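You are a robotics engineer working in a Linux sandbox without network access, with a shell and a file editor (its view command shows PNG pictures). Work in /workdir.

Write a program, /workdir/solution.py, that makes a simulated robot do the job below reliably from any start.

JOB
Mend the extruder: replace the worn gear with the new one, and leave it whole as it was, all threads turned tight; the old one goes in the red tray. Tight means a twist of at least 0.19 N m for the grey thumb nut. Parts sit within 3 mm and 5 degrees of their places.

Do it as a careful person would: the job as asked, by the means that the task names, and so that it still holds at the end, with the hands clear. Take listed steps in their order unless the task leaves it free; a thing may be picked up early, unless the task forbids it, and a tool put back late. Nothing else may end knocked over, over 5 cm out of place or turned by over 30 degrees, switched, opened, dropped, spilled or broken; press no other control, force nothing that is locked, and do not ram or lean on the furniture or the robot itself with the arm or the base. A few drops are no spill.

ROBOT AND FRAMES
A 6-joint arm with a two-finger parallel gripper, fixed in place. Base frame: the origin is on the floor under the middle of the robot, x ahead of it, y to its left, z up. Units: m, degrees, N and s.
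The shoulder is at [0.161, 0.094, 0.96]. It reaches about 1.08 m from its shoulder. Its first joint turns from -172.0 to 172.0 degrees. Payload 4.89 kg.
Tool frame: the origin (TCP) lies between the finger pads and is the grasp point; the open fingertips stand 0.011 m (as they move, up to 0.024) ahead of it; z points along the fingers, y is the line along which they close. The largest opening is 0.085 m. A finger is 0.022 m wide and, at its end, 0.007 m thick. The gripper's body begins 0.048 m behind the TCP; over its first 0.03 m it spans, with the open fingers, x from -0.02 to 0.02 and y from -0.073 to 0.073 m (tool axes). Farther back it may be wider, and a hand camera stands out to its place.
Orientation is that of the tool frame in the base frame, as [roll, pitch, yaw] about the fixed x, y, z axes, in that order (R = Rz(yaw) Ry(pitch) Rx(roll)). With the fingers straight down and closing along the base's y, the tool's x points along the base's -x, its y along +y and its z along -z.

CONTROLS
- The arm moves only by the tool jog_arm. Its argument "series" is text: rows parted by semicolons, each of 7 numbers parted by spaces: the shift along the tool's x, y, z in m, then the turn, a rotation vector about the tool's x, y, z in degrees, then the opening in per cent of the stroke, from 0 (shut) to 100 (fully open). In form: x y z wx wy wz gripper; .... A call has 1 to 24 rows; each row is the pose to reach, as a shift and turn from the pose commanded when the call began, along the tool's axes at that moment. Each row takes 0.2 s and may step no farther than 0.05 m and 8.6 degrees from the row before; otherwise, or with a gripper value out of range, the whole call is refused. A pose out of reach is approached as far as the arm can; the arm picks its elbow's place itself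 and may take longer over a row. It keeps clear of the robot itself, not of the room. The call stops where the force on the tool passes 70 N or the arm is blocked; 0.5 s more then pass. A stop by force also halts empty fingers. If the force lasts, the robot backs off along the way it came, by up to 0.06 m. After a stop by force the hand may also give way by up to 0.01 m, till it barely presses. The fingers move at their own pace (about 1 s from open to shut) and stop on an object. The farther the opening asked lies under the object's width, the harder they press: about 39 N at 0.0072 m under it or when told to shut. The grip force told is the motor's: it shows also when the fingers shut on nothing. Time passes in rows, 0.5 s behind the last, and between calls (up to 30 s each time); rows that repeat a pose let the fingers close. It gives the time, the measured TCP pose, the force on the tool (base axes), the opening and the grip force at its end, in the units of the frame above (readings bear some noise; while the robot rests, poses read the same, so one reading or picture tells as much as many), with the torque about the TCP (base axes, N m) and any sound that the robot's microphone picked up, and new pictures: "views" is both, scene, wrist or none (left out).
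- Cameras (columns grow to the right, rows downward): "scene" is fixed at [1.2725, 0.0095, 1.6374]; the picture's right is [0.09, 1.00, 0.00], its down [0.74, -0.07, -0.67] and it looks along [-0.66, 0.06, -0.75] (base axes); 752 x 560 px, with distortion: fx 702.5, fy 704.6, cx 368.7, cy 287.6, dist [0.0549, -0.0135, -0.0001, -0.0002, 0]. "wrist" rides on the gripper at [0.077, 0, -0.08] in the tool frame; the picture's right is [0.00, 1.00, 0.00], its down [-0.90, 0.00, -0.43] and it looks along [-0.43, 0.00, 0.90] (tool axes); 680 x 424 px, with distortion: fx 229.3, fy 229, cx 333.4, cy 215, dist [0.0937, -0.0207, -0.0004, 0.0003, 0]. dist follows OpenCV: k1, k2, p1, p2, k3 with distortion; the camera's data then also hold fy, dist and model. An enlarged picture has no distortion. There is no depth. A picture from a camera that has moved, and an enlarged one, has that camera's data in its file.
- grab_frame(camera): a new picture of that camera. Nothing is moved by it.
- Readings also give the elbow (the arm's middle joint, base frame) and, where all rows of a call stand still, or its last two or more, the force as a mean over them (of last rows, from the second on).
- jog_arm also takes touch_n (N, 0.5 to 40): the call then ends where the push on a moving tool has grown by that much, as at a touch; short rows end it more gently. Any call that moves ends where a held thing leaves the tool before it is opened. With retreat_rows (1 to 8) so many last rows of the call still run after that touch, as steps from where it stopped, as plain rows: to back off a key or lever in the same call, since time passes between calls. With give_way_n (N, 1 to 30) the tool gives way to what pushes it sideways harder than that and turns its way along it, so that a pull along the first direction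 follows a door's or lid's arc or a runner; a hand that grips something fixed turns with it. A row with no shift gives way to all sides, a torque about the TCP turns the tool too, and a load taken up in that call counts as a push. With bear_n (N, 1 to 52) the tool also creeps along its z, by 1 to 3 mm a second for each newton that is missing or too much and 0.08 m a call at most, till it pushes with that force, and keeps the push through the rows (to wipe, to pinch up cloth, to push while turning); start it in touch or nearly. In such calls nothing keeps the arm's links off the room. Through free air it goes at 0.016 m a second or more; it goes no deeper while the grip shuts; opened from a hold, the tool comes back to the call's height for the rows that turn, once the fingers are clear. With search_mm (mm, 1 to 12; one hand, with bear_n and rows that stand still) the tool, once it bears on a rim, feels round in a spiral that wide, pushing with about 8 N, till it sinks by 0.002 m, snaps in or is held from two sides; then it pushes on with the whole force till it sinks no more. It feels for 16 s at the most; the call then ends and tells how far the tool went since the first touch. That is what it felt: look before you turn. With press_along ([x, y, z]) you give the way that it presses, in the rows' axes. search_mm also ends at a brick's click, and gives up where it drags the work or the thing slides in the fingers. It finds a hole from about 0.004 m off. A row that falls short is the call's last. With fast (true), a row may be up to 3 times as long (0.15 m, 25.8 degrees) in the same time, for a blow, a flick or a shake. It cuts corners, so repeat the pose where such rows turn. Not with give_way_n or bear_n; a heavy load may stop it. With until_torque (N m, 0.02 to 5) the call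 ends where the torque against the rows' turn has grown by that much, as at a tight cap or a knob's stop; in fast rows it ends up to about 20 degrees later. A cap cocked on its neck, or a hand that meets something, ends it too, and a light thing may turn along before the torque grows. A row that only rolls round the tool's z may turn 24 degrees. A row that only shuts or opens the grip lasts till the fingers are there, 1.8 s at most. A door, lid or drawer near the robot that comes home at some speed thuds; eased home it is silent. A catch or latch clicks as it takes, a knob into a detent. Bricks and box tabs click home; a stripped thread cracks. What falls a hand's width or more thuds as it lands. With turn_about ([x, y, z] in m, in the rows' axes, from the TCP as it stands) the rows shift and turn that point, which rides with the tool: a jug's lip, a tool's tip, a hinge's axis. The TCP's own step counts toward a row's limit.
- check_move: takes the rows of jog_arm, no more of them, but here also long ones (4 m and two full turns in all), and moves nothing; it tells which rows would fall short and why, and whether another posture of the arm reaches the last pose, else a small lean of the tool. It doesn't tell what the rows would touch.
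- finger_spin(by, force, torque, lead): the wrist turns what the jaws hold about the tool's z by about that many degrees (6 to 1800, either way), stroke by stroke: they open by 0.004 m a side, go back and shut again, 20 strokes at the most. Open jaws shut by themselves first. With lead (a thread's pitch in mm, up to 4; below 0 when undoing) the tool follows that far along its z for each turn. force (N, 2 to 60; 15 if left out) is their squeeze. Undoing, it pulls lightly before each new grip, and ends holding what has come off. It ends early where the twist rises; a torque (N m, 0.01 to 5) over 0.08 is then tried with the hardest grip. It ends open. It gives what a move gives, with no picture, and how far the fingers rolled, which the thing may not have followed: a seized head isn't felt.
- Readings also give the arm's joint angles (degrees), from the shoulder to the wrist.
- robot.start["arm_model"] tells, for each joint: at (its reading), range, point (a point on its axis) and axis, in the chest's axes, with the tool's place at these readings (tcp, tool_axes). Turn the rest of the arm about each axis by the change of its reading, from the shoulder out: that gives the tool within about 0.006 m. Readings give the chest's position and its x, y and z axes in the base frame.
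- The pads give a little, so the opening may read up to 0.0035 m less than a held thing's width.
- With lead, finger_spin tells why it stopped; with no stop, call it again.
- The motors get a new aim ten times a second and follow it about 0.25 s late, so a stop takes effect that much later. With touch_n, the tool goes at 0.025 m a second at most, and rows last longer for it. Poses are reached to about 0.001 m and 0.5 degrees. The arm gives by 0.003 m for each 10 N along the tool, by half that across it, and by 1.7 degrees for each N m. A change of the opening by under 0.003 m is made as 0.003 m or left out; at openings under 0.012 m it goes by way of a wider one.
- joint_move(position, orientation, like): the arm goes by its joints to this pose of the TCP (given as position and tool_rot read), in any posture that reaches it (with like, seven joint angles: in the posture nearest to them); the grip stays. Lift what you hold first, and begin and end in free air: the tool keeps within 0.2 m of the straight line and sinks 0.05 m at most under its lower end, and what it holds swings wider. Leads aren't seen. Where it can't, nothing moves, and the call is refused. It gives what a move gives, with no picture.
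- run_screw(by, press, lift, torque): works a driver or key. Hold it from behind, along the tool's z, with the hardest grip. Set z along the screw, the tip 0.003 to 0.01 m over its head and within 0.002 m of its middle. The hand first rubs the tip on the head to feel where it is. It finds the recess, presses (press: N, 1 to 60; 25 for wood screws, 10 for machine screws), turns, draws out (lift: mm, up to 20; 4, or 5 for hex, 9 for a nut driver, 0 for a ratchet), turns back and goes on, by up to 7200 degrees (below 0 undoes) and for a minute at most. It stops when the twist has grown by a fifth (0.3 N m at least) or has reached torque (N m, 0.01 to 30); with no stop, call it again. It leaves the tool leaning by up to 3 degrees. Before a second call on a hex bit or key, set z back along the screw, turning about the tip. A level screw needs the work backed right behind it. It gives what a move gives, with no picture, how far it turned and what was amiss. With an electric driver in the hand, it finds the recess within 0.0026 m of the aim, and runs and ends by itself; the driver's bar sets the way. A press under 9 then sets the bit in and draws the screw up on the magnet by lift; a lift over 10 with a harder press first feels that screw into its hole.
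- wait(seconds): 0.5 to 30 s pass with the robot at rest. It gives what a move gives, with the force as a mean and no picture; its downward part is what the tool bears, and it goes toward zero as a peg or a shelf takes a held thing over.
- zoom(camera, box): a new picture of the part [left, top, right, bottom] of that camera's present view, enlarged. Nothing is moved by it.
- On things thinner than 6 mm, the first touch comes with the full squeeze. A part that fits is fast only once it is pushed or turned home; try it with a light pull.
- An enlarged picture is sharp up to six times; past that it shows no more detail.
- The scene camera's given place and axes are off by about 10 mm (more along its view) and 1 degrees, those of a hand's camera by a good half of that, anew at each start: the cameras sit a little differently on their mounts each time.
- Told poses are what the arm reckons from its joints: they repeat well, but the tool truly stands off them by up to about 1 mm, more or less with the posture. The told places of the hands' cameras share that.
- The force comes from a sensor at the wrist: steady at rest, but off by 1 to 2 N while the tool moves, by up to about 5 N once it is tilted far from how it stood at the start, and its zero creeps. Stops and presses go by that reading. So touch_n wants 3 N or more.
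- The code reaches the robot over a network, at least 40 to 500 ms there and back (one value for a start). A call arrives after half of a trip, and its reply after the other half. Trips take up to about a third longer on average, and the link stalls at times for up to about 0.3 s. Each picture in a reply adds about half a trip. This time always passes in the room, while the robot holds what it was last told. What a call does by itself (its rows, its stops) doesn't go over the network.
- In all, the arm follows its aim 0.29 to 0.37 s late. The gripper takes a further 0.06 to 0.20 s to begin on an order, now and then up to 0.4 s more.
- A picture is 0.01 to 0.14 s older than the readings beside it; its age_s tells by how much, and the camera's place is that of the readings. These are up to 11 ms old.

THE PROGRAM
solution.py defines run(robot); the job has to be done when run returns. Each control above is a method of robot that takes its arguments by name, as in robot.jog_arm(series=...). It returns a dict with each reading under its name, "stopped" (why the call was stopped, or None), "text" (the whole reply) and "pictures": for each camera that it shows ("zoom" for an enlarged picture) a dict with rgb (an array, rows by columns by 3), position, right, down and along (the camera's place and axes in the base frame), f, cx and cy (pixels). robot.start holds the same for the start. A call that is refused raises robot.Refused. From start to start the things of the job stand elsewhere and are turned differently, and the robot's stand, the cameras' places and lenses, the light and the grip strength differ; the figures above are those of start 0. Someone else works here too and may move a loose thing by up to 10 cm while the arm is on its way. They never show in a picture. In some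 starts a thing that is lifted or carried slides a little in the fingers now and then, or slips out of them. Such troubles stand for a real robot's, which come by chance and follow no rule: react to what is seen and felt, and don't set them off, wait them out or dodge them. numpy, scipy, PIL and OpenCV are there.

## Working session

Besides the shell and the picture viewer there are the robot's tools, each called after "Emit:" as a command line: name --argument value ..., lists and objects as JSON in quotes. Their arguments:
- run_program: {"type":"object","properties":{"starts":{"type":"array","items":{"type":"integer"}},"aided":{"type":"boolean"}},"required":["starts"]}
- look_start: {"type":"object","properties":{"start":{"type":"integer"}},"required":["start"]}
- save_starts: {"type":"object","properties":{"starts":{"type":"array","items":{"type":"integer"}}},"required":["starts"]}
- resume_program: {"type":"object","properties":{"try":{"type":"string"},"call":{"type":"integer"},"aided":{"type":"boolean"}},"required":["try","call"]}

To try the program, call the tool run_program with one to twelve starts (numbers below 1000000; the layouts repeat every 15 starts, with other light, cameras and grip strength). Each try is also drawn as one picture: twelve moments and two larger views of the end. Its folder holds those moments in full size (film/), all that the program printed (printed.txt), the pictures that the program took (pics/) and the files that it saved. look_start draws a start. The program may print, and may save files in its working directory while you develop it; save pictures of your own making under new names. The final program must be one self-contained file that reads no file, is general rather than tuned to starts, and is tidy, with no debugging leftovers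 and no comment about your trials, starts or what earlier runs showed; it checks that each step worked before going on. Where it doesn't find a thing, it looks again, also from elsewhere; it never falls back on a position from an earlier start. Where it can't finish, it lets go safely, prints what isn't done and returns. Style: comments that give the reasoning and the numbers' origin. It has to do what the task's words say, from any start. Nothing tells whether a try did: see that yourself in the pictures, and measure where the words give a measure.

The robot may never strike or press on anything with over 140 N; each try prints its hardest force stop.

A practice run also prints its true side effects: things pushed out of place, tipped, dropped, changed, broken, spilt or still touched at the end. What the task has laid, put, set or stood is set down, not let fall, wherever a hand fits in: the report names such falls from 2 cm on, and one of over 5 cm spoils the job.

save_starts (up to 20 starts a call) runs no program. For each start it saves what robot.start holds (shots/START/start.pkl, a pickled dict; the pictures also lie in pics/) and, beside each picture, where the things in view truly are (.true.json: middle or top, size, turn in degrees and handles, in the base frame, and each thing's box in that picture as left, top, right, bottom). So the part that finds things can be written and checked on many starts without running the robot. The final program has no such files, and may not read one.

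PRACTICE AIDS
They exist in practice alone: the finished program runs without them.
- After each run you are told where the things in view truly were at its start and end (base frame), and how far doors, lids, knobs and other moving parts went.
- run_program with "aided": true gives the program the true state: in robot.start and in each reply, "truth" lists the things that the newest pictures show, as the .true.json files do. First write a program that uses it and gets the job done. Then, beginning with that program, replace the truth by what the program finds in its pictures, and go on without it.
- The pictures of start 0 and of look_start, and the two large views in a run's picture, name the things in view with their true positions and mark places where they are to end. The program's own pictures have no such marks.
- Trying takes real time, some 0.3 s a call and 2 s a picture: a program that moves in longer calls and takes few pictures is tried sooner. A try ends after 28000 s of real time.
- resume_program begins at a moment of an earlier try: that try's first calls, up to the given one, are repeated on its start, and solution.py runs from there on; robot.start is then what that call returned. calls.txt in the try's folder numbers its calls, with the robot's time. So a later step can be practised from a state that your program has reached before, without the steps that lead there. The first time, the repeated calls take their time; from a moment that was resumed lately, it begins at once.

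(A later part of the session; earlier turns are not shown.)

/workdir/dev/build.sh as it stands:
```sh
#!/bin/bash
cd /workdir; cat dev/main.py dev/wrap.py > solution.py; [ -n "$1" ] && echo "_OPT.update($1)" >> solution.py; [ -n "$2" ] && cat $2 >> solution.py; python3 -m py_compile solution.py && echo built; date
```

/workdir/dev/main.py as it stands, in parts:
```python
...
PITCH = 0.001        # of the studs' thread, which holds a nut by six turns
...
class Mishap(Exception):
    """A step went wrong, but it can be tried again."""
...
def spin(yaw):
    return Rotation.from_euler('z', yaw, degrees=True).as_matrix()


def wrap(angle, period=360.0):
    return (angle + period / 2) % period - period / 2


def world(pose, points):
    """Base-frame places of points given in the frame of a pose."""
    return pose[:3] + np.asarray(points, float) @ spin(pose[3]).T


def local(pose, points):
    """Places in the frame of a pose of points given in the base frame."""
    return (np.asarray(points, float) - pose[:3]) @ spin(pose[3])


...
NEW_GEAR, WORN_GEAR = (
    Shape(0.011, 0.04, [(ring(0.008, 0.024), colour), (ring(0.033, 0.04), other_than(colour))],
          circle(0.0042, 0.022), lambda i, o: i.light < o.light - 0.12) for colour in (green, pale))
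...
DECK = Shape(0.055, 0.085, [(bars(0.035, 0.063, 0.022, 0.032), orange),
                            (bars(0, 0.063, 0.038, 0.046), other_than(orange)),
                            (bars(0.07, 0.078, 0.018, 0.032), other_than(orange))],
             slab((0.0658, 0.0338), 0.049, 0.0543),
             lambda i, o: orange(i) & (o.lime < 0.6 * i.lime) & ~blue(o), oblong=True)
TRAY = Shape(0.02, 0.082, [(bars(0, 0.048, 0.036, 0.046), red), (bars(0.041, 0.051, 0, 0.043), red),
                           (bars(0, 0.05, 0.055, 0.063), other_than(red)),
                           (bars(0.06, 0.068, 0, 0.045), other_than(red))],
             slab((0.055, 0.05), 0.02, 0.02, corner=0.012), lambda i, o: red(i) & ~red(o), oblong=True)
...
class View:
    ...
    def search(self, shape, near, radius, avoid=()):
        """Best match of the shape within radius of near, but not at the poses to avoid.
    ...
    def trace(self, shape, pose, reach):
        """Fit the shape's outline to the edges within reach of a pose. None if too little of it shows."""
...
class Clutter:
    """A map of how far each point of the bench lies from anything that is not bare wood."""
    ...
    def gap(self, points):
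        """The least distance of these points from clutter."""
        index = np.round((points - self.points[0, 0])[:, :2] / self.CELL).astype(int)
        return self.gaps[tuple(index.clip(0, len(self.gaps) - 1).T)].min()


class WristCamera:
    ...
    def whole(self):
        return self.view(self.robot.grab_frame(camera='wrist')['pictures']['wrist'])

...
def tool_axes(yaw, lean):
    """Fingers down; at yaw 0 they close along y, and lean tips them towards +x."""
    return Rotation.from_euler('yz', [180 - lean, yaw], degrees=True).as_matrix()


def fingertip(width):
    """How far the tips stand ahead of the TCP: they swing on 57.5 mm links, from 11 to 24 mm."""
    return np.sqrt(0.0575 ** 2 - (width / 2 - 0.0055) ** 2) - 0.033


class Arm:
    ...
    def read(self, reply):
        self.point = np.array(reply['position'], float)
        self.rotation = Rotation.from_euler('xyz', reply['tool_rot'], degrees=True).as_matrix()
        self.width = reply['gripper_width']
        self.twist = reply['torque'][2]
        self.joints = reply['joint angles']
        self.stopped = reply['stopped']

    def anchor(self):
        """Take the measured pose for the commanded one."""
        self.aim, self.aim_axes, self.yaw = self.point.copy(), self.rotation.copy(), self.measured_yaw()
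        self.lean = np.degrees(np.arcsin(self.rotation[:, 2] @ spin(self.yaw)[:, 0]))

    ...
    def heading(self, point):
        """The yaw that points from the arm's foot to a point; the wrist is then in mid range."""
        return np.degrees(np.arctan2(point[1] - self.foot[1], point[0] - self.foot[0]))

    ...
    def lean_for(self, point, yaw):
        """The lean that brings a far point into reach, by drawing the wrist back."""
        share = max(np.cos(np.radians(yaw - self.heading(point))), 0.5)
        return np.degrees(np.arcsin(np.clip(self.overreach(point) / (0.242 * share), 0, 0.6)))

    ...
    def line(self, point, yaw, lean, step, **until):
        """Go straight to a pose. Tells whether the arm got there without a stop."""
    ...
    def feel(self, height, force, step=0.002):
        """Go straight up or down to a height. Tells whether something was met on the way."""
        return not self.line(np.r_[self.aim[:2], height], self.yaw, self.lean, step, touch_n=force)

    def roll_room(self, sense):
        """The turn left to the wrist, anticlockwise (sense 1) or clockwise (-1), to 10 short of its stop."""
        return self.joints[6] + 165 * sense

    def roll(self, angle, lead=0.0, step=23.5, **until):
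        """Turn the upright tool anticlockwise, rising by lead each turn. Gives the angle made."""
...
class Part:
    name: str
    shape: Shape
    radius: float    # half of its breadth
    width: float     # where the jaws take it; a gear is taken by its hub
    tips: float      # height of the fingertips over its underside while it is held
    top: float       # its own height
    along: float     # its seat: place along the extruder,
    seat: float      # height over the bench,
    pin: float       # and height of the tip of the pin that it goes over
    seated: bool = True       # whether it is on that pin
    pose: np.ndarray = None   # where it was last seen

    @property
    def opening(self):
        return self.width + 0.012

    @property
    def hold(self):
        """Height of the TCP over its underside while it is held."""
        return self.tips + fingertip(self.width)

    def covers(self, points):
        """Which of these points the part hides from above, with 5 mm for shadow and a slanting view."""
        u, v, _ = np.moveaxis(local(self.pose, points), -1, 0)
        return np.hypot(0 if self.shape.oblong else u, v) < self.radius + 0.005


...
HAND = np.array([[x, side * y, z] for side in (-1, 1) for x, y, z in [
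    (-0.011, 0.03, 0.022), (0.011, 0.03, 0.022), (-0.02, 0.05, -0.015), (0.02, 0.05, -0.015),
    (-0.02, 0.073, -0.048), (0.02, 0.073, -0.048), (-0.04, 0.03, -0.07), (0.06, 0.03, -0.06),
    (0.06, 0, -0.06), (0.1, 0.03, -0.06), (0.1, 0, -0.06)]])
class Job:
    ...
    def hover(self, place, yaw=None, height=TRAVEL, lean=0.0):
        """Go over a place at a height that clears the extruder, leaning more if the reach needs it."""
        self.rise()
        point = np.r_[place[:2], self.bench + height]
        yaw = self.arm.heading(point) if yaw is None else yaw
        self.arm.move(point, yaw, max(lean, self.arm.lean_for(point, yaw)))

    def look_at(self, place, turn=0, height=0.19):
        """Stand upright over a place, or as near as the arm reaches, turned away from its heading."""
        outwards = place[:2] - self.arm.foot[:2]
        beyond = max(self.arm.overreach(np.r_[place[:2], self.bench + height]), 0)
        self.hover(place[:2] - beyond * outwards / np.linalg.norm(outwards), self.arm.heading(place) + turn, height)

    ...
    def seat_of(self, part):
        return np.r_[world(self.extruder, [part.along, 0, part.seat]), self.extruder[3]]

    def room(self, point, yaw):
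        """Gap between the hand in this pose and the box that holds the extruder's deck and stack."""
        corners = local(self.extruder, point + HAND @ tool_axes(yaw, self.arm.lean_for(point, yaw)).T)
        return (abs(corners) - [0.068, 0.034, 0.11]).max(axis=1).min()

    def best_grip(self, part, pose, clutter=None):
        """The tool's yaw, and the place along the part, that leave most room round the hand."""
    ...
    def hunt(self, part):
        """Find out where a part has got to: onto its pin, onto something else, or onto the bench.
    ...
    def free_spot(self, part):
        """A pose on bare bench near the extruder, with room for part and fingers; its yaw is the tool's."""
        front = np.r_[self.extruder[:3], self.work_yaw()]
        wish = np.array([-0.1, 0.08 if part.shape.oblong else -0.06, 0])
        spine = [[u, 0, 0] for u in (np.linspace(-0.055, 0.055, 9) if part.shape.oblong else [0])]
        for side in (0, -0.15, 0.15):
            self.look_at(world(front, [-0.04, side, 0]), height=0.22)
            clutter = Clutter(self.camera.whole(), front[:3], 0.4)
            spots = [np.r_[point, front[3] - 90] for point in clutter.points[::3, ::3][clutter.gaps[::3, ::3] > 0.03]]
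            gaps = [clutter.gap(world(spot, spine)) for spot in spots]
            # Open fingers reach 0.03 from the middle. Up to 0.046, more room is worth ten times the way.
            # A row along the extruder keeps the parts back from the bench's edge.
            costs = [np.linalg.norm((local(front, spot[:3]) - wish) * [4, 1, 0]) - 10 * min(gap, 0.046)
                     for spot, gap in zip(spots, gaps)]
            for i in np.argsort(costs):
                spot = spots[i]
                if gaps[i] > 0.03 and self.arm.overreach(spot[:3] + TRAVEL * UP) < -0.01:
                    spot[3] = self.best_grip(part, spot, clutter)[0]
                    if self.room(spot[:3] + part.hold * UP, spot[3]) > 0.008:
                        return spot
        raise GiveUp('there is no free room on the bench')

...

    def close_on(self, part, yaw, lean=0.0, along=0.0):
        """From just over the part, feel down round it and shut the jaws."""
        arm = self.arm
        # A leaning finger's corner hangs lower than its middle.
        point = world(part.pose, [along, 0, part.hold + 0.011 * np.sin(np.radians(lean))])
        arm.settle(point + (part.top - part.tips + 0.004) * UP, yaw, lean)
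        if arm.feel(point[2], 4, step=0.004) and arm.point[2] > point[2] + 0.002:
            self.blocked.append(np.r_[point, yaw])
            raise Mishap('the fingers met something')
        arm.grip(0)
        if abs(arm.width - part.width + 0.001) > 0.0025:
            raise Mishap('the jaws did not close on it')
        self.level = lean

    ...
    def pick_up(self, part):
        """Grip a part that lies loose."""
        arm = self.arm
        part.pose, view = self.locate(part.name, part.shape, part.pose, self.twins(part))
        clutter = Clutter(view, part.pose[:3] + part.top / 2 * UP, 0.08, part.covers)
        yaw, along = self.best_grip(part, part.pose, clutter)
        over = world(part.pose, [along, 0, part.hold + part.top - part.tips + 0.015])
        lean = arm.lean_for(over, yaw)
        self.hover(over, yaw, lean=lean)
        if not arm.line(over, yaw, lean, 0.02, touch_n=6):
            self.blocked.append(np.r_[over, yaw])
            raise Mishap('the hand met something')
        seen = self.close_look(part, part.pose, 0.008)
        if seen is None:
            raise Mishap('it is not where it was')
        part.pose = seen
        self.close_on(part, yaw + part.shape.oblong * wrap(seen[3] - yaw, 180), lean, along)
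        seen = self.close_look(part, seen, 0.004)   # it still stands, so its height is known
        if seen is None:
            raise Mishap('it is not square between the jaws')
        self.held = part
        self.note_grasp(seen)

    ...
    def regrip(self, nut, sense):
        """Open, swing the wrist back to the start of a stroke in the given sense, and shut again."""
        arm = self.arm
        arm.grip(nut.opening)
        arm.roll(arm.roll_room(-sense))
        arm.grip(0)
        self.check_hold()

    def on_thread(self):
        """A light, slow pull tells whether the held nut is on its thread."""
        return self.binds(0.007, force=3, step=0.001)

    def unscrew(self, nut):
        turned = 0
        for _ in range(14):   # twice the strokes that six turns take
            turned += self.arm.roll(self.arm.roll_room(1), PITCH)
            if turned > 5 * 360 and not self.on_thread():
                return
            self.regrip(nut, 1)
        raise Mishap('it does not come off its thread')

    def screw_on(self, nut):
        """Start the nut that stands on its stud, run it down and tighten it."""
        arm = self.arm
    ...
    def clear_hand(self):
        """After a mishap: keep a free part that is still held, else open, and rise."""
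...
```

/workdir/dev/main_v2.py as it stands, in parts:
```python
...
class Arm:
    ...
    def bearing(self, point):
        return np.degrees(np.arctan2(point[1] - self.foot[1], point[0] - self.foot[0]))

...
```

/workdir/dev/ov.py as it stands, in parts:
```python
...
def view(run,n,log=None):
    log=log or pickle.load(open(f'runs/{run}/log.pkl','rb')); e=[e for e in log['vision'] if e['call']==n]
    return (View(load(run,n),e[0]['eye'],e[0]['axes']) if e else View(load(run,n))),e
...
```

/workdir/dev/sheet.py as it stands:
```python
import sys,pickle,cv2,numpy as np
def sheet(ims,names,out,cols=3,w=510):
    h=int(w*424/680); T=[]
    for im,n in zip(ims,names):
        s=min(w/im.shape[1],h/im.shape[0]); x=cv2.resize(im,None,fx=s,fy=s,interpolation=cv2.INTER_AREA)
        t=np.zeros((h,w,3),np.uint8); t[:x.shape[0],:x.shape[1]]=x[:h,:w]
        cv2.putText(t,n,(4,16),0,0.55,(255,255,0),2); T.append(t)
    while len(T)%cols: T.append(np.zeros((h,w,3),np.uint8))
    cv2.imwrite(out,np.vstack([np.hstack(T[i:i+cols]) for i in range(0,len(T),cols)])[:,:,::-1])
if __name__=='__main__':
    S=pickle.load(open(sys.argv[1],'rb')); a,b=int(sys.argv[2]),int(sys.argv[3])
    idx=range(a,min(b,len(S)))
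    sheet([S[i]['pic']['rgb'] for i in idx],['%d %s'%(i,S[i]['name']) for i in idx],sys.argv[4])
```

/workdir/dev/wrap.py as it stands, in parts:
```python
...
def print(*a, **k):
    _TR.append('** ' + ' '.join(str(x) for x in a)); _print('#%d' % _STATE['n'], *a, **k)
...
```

View /workdir/pics/a.png

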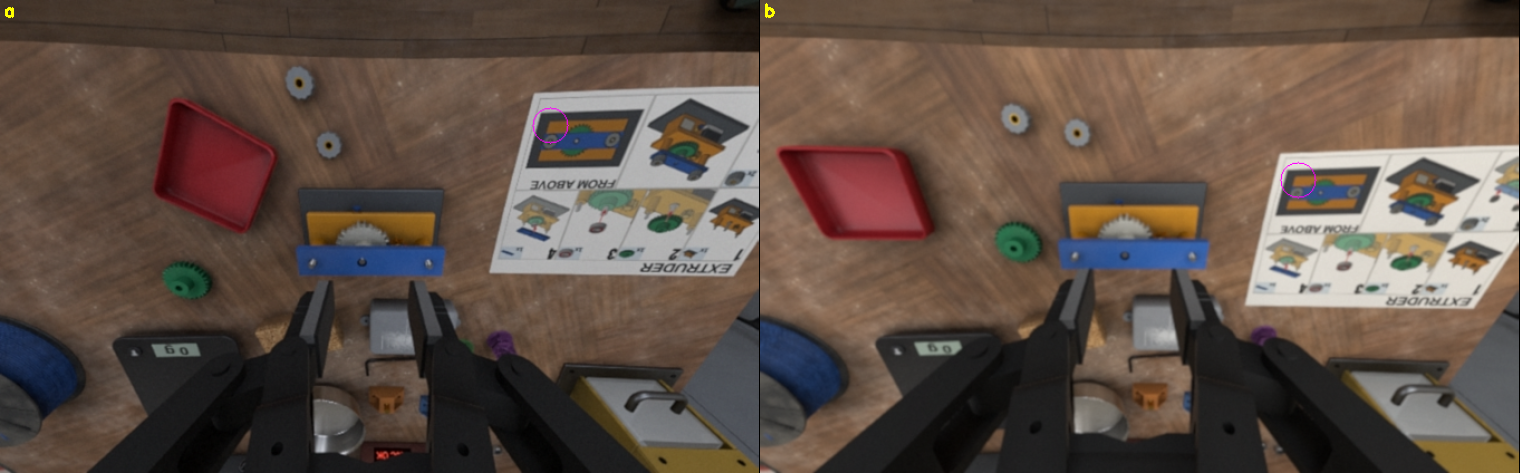

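```bash
cd /workdir && python3 dev/ov.py 017_start151 150 153 017_start157 98 101 44 017_start150 92 017_start154 92 017_start153 256 017_start155 312 || (grep -o 'pic#[0-9]*' runs/017_start155/trace.txt | uniq | tail -30 | tr '\n' ' ')
```

```text
pic#351 pic#349 pic#351 pic#349 pic#351 pic#349 pic#351 pic#349 pic#351 pic#349 pic#351 pic#349 pic#351 pic#349 pic#351 pic#353 pic#355 pic#357 pic#359 pic#361 pic#357 pic#362 pic#364 pic#366 pic#368 pic#370 pic#372 pic#374 pic#376 pic#378 Traceback (most recent call last):
  File "/workdir/dev/ov.py", line 19, in <module>
    v,es=view(run,int(a),log); im=v.picture['rgb'].copy()
         ~~~~^^^^^^^^^^^^^^^^
  File "/workdir/dev/ov.py", line 14, in view
    return (View(load(run,n),e[0]['eye'],e[0]['axes']) if e else View(load(run,n))),e
                                                                      ~~~~^^^^^^^
  File "/workdir/dev/ov.py", line 10, in load
    f=fs[calls.index(n)]
         ~~~~~~~~~~~^^^
ValueError: 312 is not in list
```

View /workdir/pics/a.png

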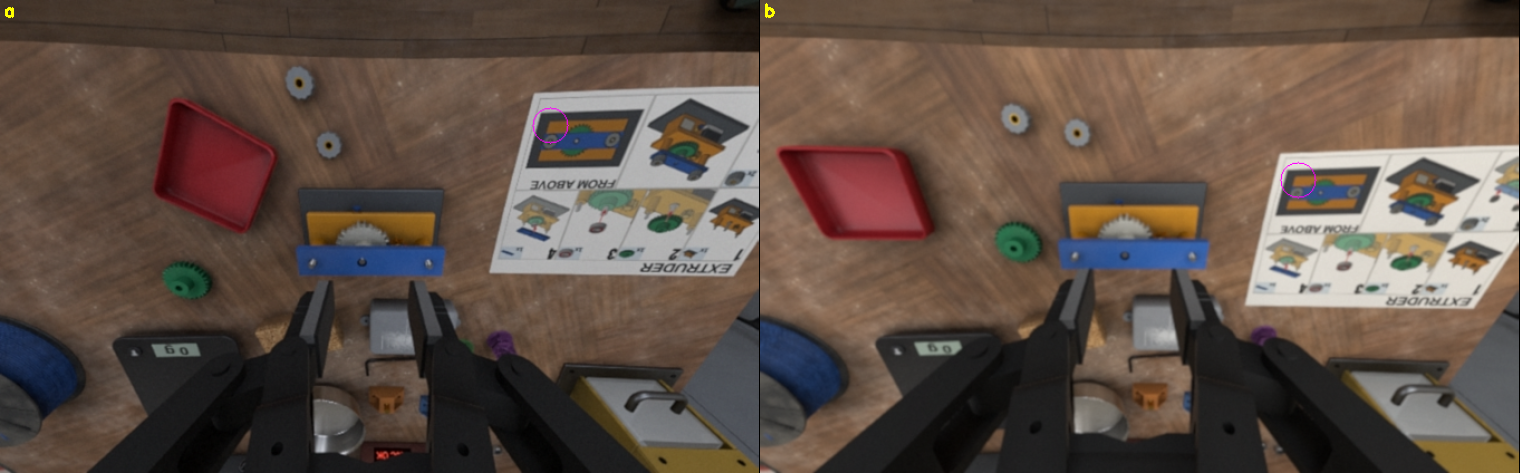

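```bash
cd /workdir && python3 - <<'E'
s=open('dev/ov.py').read()
s=s.replace("        v,es=view(run,int(a),log)","        a=str(min((c['n'] for c in log['calls'] if c['name'] in('zoom','grab_frame')),key=lambda n:abs(n-int(a))))\n        v,es=view(run,int(a),log)")
open('dev/ov.py','w').write(s)
E
python3 dev/ov.py 017_start151 150 153 017_start157 98 101 44 017_start150 92 017_start154 92 017_start153 250 017_start155 312
```

```text
(no output)
```

View /workdir/pics/a.png

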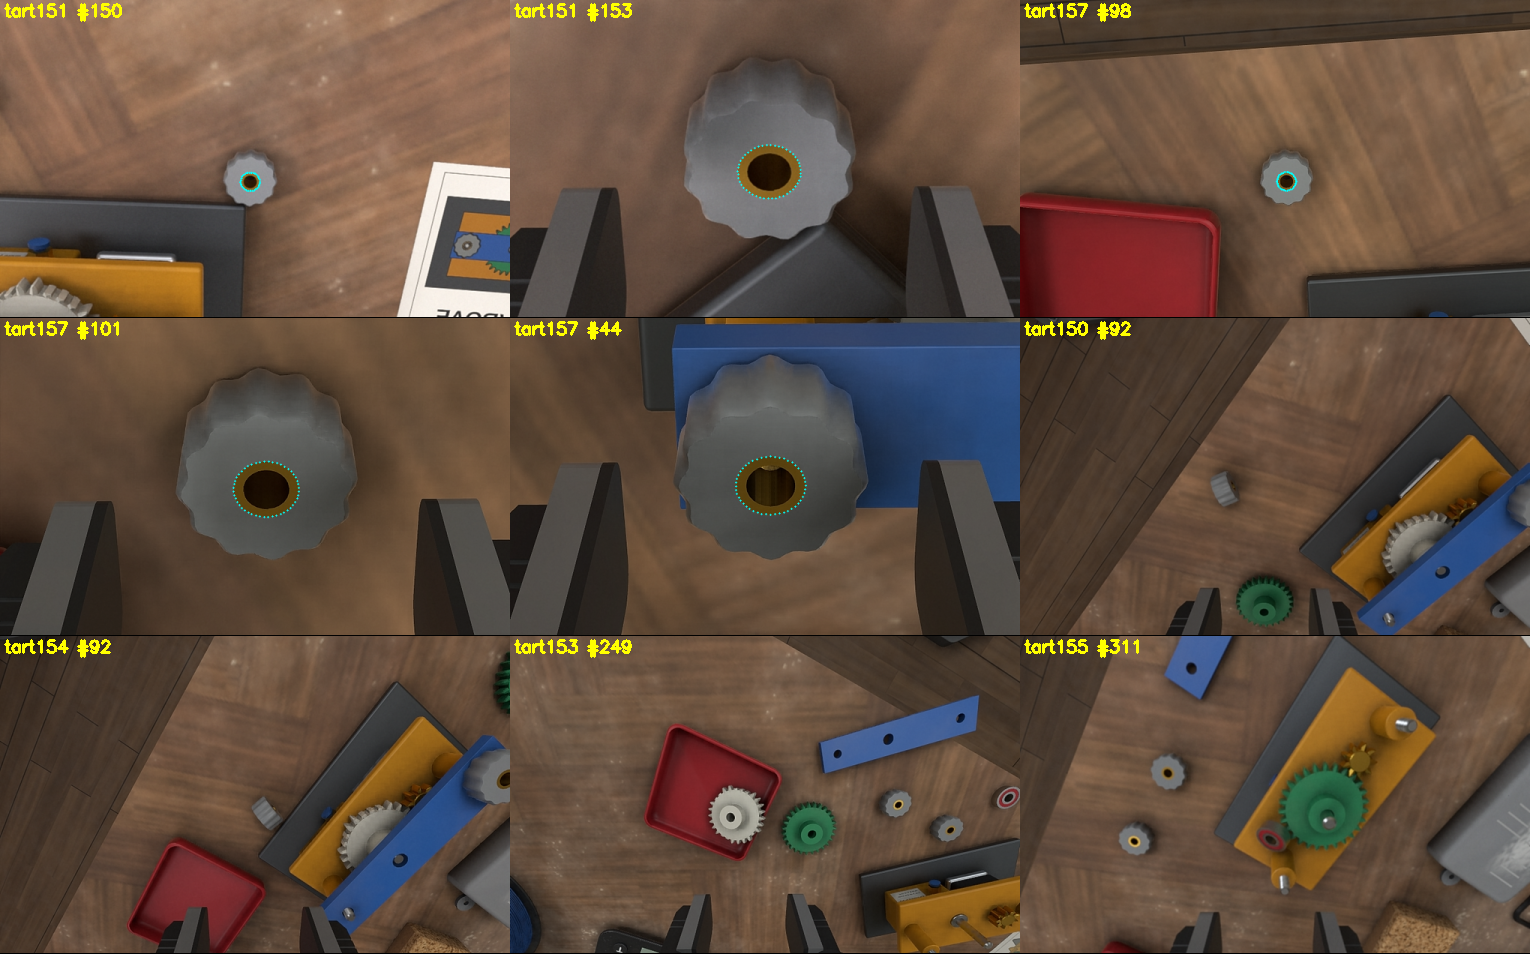

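```bash
cd /workdir && grep -A75 'DROP park first' runs/017_start153/trace.txt | grep -v '< search' | cut -c1-140 | sed -n 3,48p; grep -A65 'DROP fit second' runs/017_start152/trace.txt | grep -v '< search' | cut -c1-140 | sed -n 14,45p
```

```text
** first thumb nut: it slipped out of the fingers
 > clear_hand   [#85 t=164]
 > hunt first thumb nut  [#87 t=167]
  > triangulate first thumb nut [0.8202 -0.1543 0.9601]  [#87 t=167]
  < triangulate  -> [0.8201 -0.1548 0.9006 0.0000]
 < hunt  -> None pose=[0.8201 -0.1548 0.9006 0.0000] seated=True
 > park first thumb nut  [#92 t=179]
  > free_spot first thumb nut  [#92 t=179]
   < best_grip first thumb nut [0.7201 -0.1582 0.8001 -89.9628] view -> (-13.4946,0)
  < free_spot  -> [0.7201 -0.1582 0.8001 -13.4946]
  > take first thumb nut  [#94 t=182]
   > take_off first thumb nut  [#94 t=182]
    > sight_extruder   [#95 t=184]
     < trace DECK [0.8201 -0.1002 0.8001 -89.9628] 0.0040 -> [0.8199 -0.0999 0.8001 -89.9164] q=(46, 11.7, 0.13) pic#96
    > close_look first thumb nut [0.8199 -0.1539 0.9006 -89.9164] 0.0060  [#98 t=187]
     < trace NUT [0.8209 -0.1538 0.9006 0.0000] 0.0023 -> [0.8207 -0.1540 0.9006 0.0000] q=(48, 24.0, 0.06) pic#99
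    < close_look  -> [0.8207 -0.1540 0.9006 0.0000]
    > close_on first thumb nut 0.0836  [#99 t=187]
     < settle [0.8207 -0.1540 0.9426] 0.0836 0.0000 -> None miss=[0.5737 0.6422 -0.0727]
     < feel 0.9266 4 -> False p=[0.8213 -0.1535 0.9266] tw=0.03 w=0.0388 j6=-21 
    > unscrew first thumb nut  [#106 t=196]
     < roll 143.7000 0.0010 -> 143.7000 p=[0.8210 -0.1539 0.9265] tw=-0.42 w=0.0260 j6=-164 
     < roll -330.4000 -> -330.4000 p=[0.8211 -0.1538 0.9267] tw=0.01 w=0.0376 j6=165 
     < roll 330.0000 0.0010 -> 330.0000 p=[0.8221 -0.1507 0.9279] tw=-0.26 w=0.0256 j6=-164 
     < roll -329.4000 -> -329.4000 p=[0.8213 -0.1538 0.9279] tw=0.02 w=0.0384 j6=165 
     < roll 329.8000 0.0010 -> 329.8000 p=[0.8223 -0.1522 0.9289] tw=-0.34 w=0.0252 j6=-165 
     < roll -329.7000 -> -329.7000 p=[0.8208 -0.1535 0.9291] tw=0.00 w=0.0384 j6=164 
     < roll 329.5000 0.0010 -> 329.5000 p=[0.8226 -0.1524 0.9301] tw=-0.22 w=0.0252 j6=-164 
     < roll -329.7000 -> -329.7000 p=[0.8210 -0.1537 0.9300] tw=0.02 w=0.0384 j6=165 
     < roll 329.7000 0.0010 -> 329.7000 p=[0.8227 -0.1523 0.9308] tw=-0.12 w=0.0256 j6=-165 
     < roll -329.9000 -> -329.9000 p=[0.8207 -0.1537 0.9303] tw=0.02 w=0.0384 j6=165 
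     < roll 330.1000 0.0010 -> 330.1000 p=[0.8227 -0.1525 0.9319] tw=-0.21 w=0.0256 j6=-165 
     < roll -330.0000 -> -330.0000 p=[0.8209 -0.1533 0.9316] tw=0.03 w=0.0384 j6=165 
     < roll 329.8000 0.0010 -> 329.8000 p=[0.8208 -0.1539 0.9317] tw=-0.45 w=0.0252 j6=-164 
     > on_thread   [#131 t=269]
      > binds 0.0070  [#131 t=269]
       < feel 0.9395 3 0.0010 -> True p=[0.8216 -0.1535 0.9323] tw=0.02 w=0.0252 j6=-165 stopped in row 3: the force on the tool changed by
       < feel 0.9395 3 0.0010 -> False p=[0.8210 -0.1538 0.9391] tw=0.01 w=0.0252 j6=-165 
      < binds  -> False
     < on_thread  -> False
   > binds -0.0020  [#133 t=272]
    < feel 0.9375 8 0.0030 -> False p=[0.8210 -0.1535 0.9367] tw=0.01 w=0.0252 j6=-165 
   < binds  -> False
  > set_down [0.7201 -0.1582 0.8001 -13.4946]  [#135 t=274]
   < feel 0.8341 3 -> False p=[0.7209 -0.1581 0.8336] tw=0.01 w=0.0252 j6=-12 
   < feel 0.8011 3 -> True p=[0.7211 -0.1582 0.8305] tw=0.00 w=0.0252 j6=-12 stopped in row 4: the force on the tool changed by
    > close_look second thumb nut [0.7700 0.1041 0.9006 -89.8998] 0.0060  [#432 t=721]
     < trace NUT [0.7697 0.1042 0.9006 0.0000] 0.0023 -> [0.7699 0.1040 0.9006 -0.0000] q=(48, 24.0, 0.01) pic#433
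    < close_look  -> [0.7699 0.1040 0.9006 -0.0000]
    > close_on second thumb nut 0.1002  [#433 t=721]
     < settle [0.7699 0.1040 0.9426] 0.1002 0.0000 -> None miss=[0.0926 -0.1990 -0.1700]
     < feel 0.9266 4 -> False p=[0.7697 0.1038 0.9264] tw=0.03 w=0.0388 j6=-2 
    > unscrew second thumb nut  [#436 t=726]
     < roll 162.7000 0.0010 -> 162.7000 p=[0.7705 0.1033 0.9267] tw=-0.31 w=0.0259 j6=-164 
     < roll -329.9000 -> -329.9000 p=[0.7704 0.1031 0.9272] tw=0.00 w=0.0374 j6=165 
     < roll 330.0000 0.0010 -> 330.0000 p=[0.7708 0.1035 0.9280] tw=-0.30 w=0.0259 j6=-165 
     < roll -330.2000 -> -330.2000 p=[0.7705 0.1033 0.9278] tw=0.00 w=0.0374 j6=165 
     < roll 330.1000 0.0010 -> 330.1000 p=[0.7704 0.1034 0.9285] tw=-0.30 w=0.0259 j6=-164 
     < roll -329.9000 -> -329.9000 p=[0.7704 0.1033 0.9292] tw=0.01 w=0.0374 j6=165 
     < roll 330.0000 0.0010 -> 330.0000 p=[0.7701 0.1031 0.9294] tw=-0.32 w=0.0259 j6=-165 
     < roll -330.0000 -> -330.0000 p=[0.7705 0.1031 0.9296] tw=0.00 w=0.0374 j6=165 
     < roll 330.0000 0.0010 -> 330.0000 p=[0.7697 0.1019 0.9295] tw=-0.52 w=0.0255 j6=-164 
     < roll -329.5000 -> -329.5000 p=[0.7702 0.1033 0.9305] tw=0.00 w=0.0385 j6=164 
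     < roll 329.4000 0.0010 -> 329.4000 p=[0.7692 0.1021 0.9311] tw=-0.50 w=0.0255 j6=-164 
     > on_thread   [#457 t=784]
      > binds 0.0070  [#457 t=784]
       < feel 0.9386 3 0.0010 -> True p=[0.7691 0.1019 0.9311] tw=-0.18 w=0.0255 j6=-164 stopped in row 1: the force on the tool changed by
       < feel 0.9386 3 0.0010 -> True p=[0.7692 0.1019 0.9311] tw=-0.17 w=0.0255 j6=-165 stopped in row 3: the force on the tool changed by
      < binds  -> True
     < on_thread  -> True
     < roll -330.1000 -> -330.1000 p=[0.7704 0.1033 0.9313] tw=0.02 w=0.0385 j6=165 
     < roll 330.0000 0.0010 -> 330.0000 p=[0.7694 0.1015 0.9317] tw=-0.48 w=0.0252 j6=-164 
     > on_thread   [#463 t=797]
      > binds 0.0070  [#463 t=797]
       < feel 0.9390 3 0.0010 -> True p=[0.7694 0.1018 0.9318] tw=0.00 w=0.0252 j6=-165 stopped in row 4: the force on the tool changed by
       < feel 0.9390 3 0.0010 -> True p=[0.7695 0.1019 0.9319] tw=0.00 w=0.0252 j6=-165 stopped in row 3: the force on the tool changed by
      < binds  -> True
     < on_thread  -> True
```

```bash
cd /workdir && python3 - <<'E'
s=open('dev/main.py').read()
def rep(a,b):
    global s
    assert s.count(a)==1,(s.count(a),a)
    s=s.replace(a,b)
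rep('''    def unscrew(self, nut):
        turned = 0
        for _ in range(14):   # twice the strokes that six turns take
            turned += self.arm.roll(self.arm.roll_room(1), PITCH)
            if turned > 5 * 360 and not self.on_thread():
                return
''','''    def unscrew(self, nut):
        arm = self.arm
        turns = (nut.pose[2] - self.seat_of(nut)[2]) / PITCH   # how far it is undone
        if turns > 4:   # a nut that fell onto its stud sits jammed till it is turned in a little
            self.regrip(nut, -1)
            turns += arm.roll(arm.roll_room(-1), PITCH) / 360
        for _ in range(14):   # twice the strokes that six turns take
            turns += arm.roll(arm.roll_room(1), PITCH) / 360
            if turns > 5 and not self.on_thread():
                return
''')
rep('''    def room(self, point, yaw):
        """Gap between the hand in this pose and the box that holds the extruder's deck and stack."""
        corners = local(self.extruder, point + HAND @ tool_axes(yaw, self.arm.lean_for(point, yaw)).T)
''','''    def room(self, point, yaw, lean=0.0):
        """Gap between the hand in this pose and the box that holds the extruder's deck and stack."""
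        corners = local(self.extruder, point + HAND @ tool_axes(yaw, max(lean, self.arm.lean_for(point, yaw))).T)
''')
rep('''    def close_on(self, part, yaw''','''    def sweep(self, part, ways, start):
        """Draw the shut fingertips 0.045 along the freest of these bearings, to move a part that can't be gripped.

        They go down to start, given from the part's pose along the bearing. If they land on the
        part they drag it, else they push it. The hand leans ahead, away from what is in the way.
        """
        arm, lean = self.arm, 20
        self.look_at(part.pose)
        clutter = Clutter(self.camera.whole(), part.pose[:3], 0.2, part.covers)
        options = []
        for way in ways:
            turn = wrap(way + 180 - arm.heading(part.pose))
            yaw, shift = arm.heading(part.pose) + turn, 0.045 * spin(way)[:, 0]
            point = part.pose[:3] + spin(way) @ start - tool_axes(yaw, lean) @ [0.011, 0, fingertip(0)]
            merit = (3 * min(self.room(point, yaw, lean), 0.005) - (abs(turn) > 160)
                     + min(clutter.gap(world(part.pose, part.spine) + shift), 0.04))
            options.append((merit, yaw, point, shift))
        _, yaw, point, shift = max(options, key=lambda option: option[0])
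        arm.opening = 0
        self.hover(point, yaw, lean=lean)
        until = {'bear_n': 3} if arm.feel(point[2], 3, step=0.005) else {'touch_n': 8}
        arm.line(arm.aim + shift, yaw, arm.lean, 0.004, **until)
        arm.anchor()
        part.pose = np.r_[part.pose[:3] + shift, part.pose[3]]

    def close_on(self, part, yaw''')
rep('''    def covers(self, points):''','''    @property
    def spine(self):
        """Points along its middle line."""
        return [[u, 0, 0] for u in (np.linspace(-0.055, 0.055, 9) if self.shape.oblong else [0])]

    def covers(self, points):''')
rep('''        spine = [[u, 0, 0] for u in (np.linspace(-0.055, 0.055, 9) if part.shape.oblong else [0])]
''','')
rep('''gaps = [clutter.gap(world(spot, spine)) for spot in spots]''','''gaps = [clutter.gap(world(spot, part.spine)) for spot in spots]''')
rep('''        u, v, _ = np.moveaxis(local(self.pose, points), -1, 0)
        return np.hypot(0 if self.shape.oblong else u, v) < self.radius + 0.005
''','''        offsets = local(self.pose, points)[..., None, :2] - np.array(self.spine)[:, :2]
        return np.linalg.norm(offsets, axis=-1).min(axis=-1) < self.radius + 0.006
''')
rep("with 5 mm for shadow","with 6 mm for shadow")
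rep('''        yaw, along = self.best_grip(part, part.pose, clutter)
        over = world(''','''        yaw, along = self.best_grip(part, part.pose, clutter)
        cramped = self.room(world(part.pose, [along, 0, part.hold]), yaw) < 0.002 and part.pose[2] < self.bench + 0.03
        if cramped or len(self.blocked) > 1:
            self.blocked = []
            self.sweep(part, range(0, 360, 30), [part.radius / 3, 0, part.top / 2])
            raise Mishap('it lay where the fingers do not fit')
        over = world(''')
open('dev/main.py','w').write(s)
E
cat > dev/mkresume.py <<'E'
"""python3 dev/mkresume.py RUN CALL -> dev/x_resume.py restores the job's state at that call"""
import sys,re
import numpy as np
run,call=sys.argv[1],int(sys.argv[2]); nsteps=int(sys.argv[3]) if len(sys.argv)>3 else 1
T=open(f'runs/{run}/trace.txt').read().split('\n')
vec=lambda s:[float(v) for v in s.split()]
n=0;step=-1;poses={};name=None
for l in T:
    m=re.search(r'\[#(\d+) ',l)
    if m and int(m.group(1))>call: break
    if m and int(m.group(1))==call and 'clear_hand' in l: break
    m=re.search(r'err=\[(.*?)\]',l)
    if m: err=np.array(vec(m.group(1)))/[1e3,1e3,1e3,57.3,57.3,57.3]
    m=re.search(r'trace DECK \[(.*?)\] .* -> \[(.*?)\]',l)
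    if m: ext=vec(m.group(2))
    m=re.search(r'> carry_out (\w+) (.*?)  ',l)
    if m: step+=1; name=m.group(2)
    m=re.search(r'> set_down \[(.*?)\]',l) or re.search(r'> close_look [a-z ]* \[(.*?)\]',l)
    if m and name and (vec(m.group(1))[2]<0.82 or name not in poses): poses[name]=vec(m.group(1))
    m=re.search(r'search (NEW_GEAR|TRAY) .* 0.5000 -> \(\[(.*?)\]',l)
    if m: poses[m.group(1)]=vec(m.group(2))
open('dev/x_resume.py','w').write(f'''
def _survey(self):
    self.camera.error = np.array({err.tolist()}); self.extruder = np.array({ext}); self.bench = self.extruder[2]
    poses = {poses}
    self.tray, self.new.pose = np.array(poses['TRAY']), np.array(poses['NEW_GEAR'])
    for step, part in self.steps[:{step}]: part.seated = step.__name__ == 'fit'
    for _, part in self.steps:
        if part.name in poses: part.pose = np.array(poses[part.name])
    self.steps = self.steps[{step}:{step+nsteps}]; part = self.steps[0][1]; part.seated = False
    if part.pose is None: part.pose = self.seat_of(part)
    self.arm.opening = 0; self.clear_hand(); self.hunt(part)
Job.survey = _survey
_run1 = run
def run(robot):
    robot.start['pictures'] = robot.grab_frame(camera='wrist')['pictures']
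    _run1(robot)
''')
print(step,name,ext,poses.get(name))
E
python3 dev/mkresume.py 017_start157 305 3 && dev/build.sh "" dev/x_resume.py
```

```text
7 bridge [0.8696, 0.0497, 0.8001, -89.8453] [0.7519, 0.1298, 0.8001, 90.2526]
built
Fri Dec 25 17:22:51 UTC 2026
```

Emit:
resume_program --try "017_start157" --call 305

```text
start 157: the program ran to its end; ended at 856 s after 175 calls; force stops 0; side effects: fd nut2 on the floor; picture: runs/018_start157/film.png
truly, at the start (base frame, m): new gear middle [0.95, -0.254, 0.811], turned 155.0 degrees; blue bridge middle [0.87, 0.05, 0.891], turned -90.0 degrees; grey thumb nut middle [0.87, 0.104, 0.902], turned -90.0 degrees; grey thumb nut middle [0.87, -0.004, 0.902], turned -90.0 degrees; worn gear middle [0.87, 0.042, 0.869], turned -90.0 degrees; tray top [0.819, -0.14, 0.804], turned -99.0 degrees
truly, at the end (base frame, m): new gear middle [0.871, 0.043, 0.869], turned 176.0 degrees; blue bridge middle [0.872, 0.051, 0.891], turned -91.0 degrees; grey thumb nut middle [0.872, 0.105, 0.902], turned 43.0 degrees; grey thumb nut middle [0.527, 0.025, 0.013], turned 89.0 degrees; worn gear middle [0.819, -0.14, 0.815], turned -85.0 degrees; tray top [0.819, -0.14, 0.804], turned -99.0 degrees; extruder middle [0.871, 0.051, 0.851], turned -91.0 degrees; grey printed cover middle [1.025, 0.11, 0.815], turned -90.0 degrees; extruder leaflet middle [0.884, 0.373, 0.8], turned -84.0 degrees; red tray middle [0.819, -0.14, 0.81], turned -99.0 degrees; purple misprint middle [1.06, 0.25, 0.818], turned -90.0 degrees; green misprint middle [1.08, 0.195, 0.817], turned -90.0 degrees; sanding block middle [1.04, -0.05, 0.815], turned -75.0 degrees; hex key middle [1.12, 0.09, 0.802], turned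 -85.0 degrees
truly, parts that move: kitchen scale tare button slides from 0 (shut) to 2 (open) mm: -0 at the start, -0 to -0 on the way, -0 at the end; brass insert of the orange mount slides from 0 (shut) to 10 (open) mm: 0 at the start, 0 to 0 on the way, 0 at the end; scrap mill crank turns from 0 (shut) to 360 (open) degrees: 0 at the start, 0 to 0 on the way, 0 at the end
#14 bridge: it lay where the fingers do not fit
#33 bridge: the fingers met something
#48 bridge: it lay where the fingers do not fit
#171 Stopped: the first thumb nut is nowhere to be seen.
#174 Not done: fit the first thumb nut.
#174 END t=856 calls=174
```

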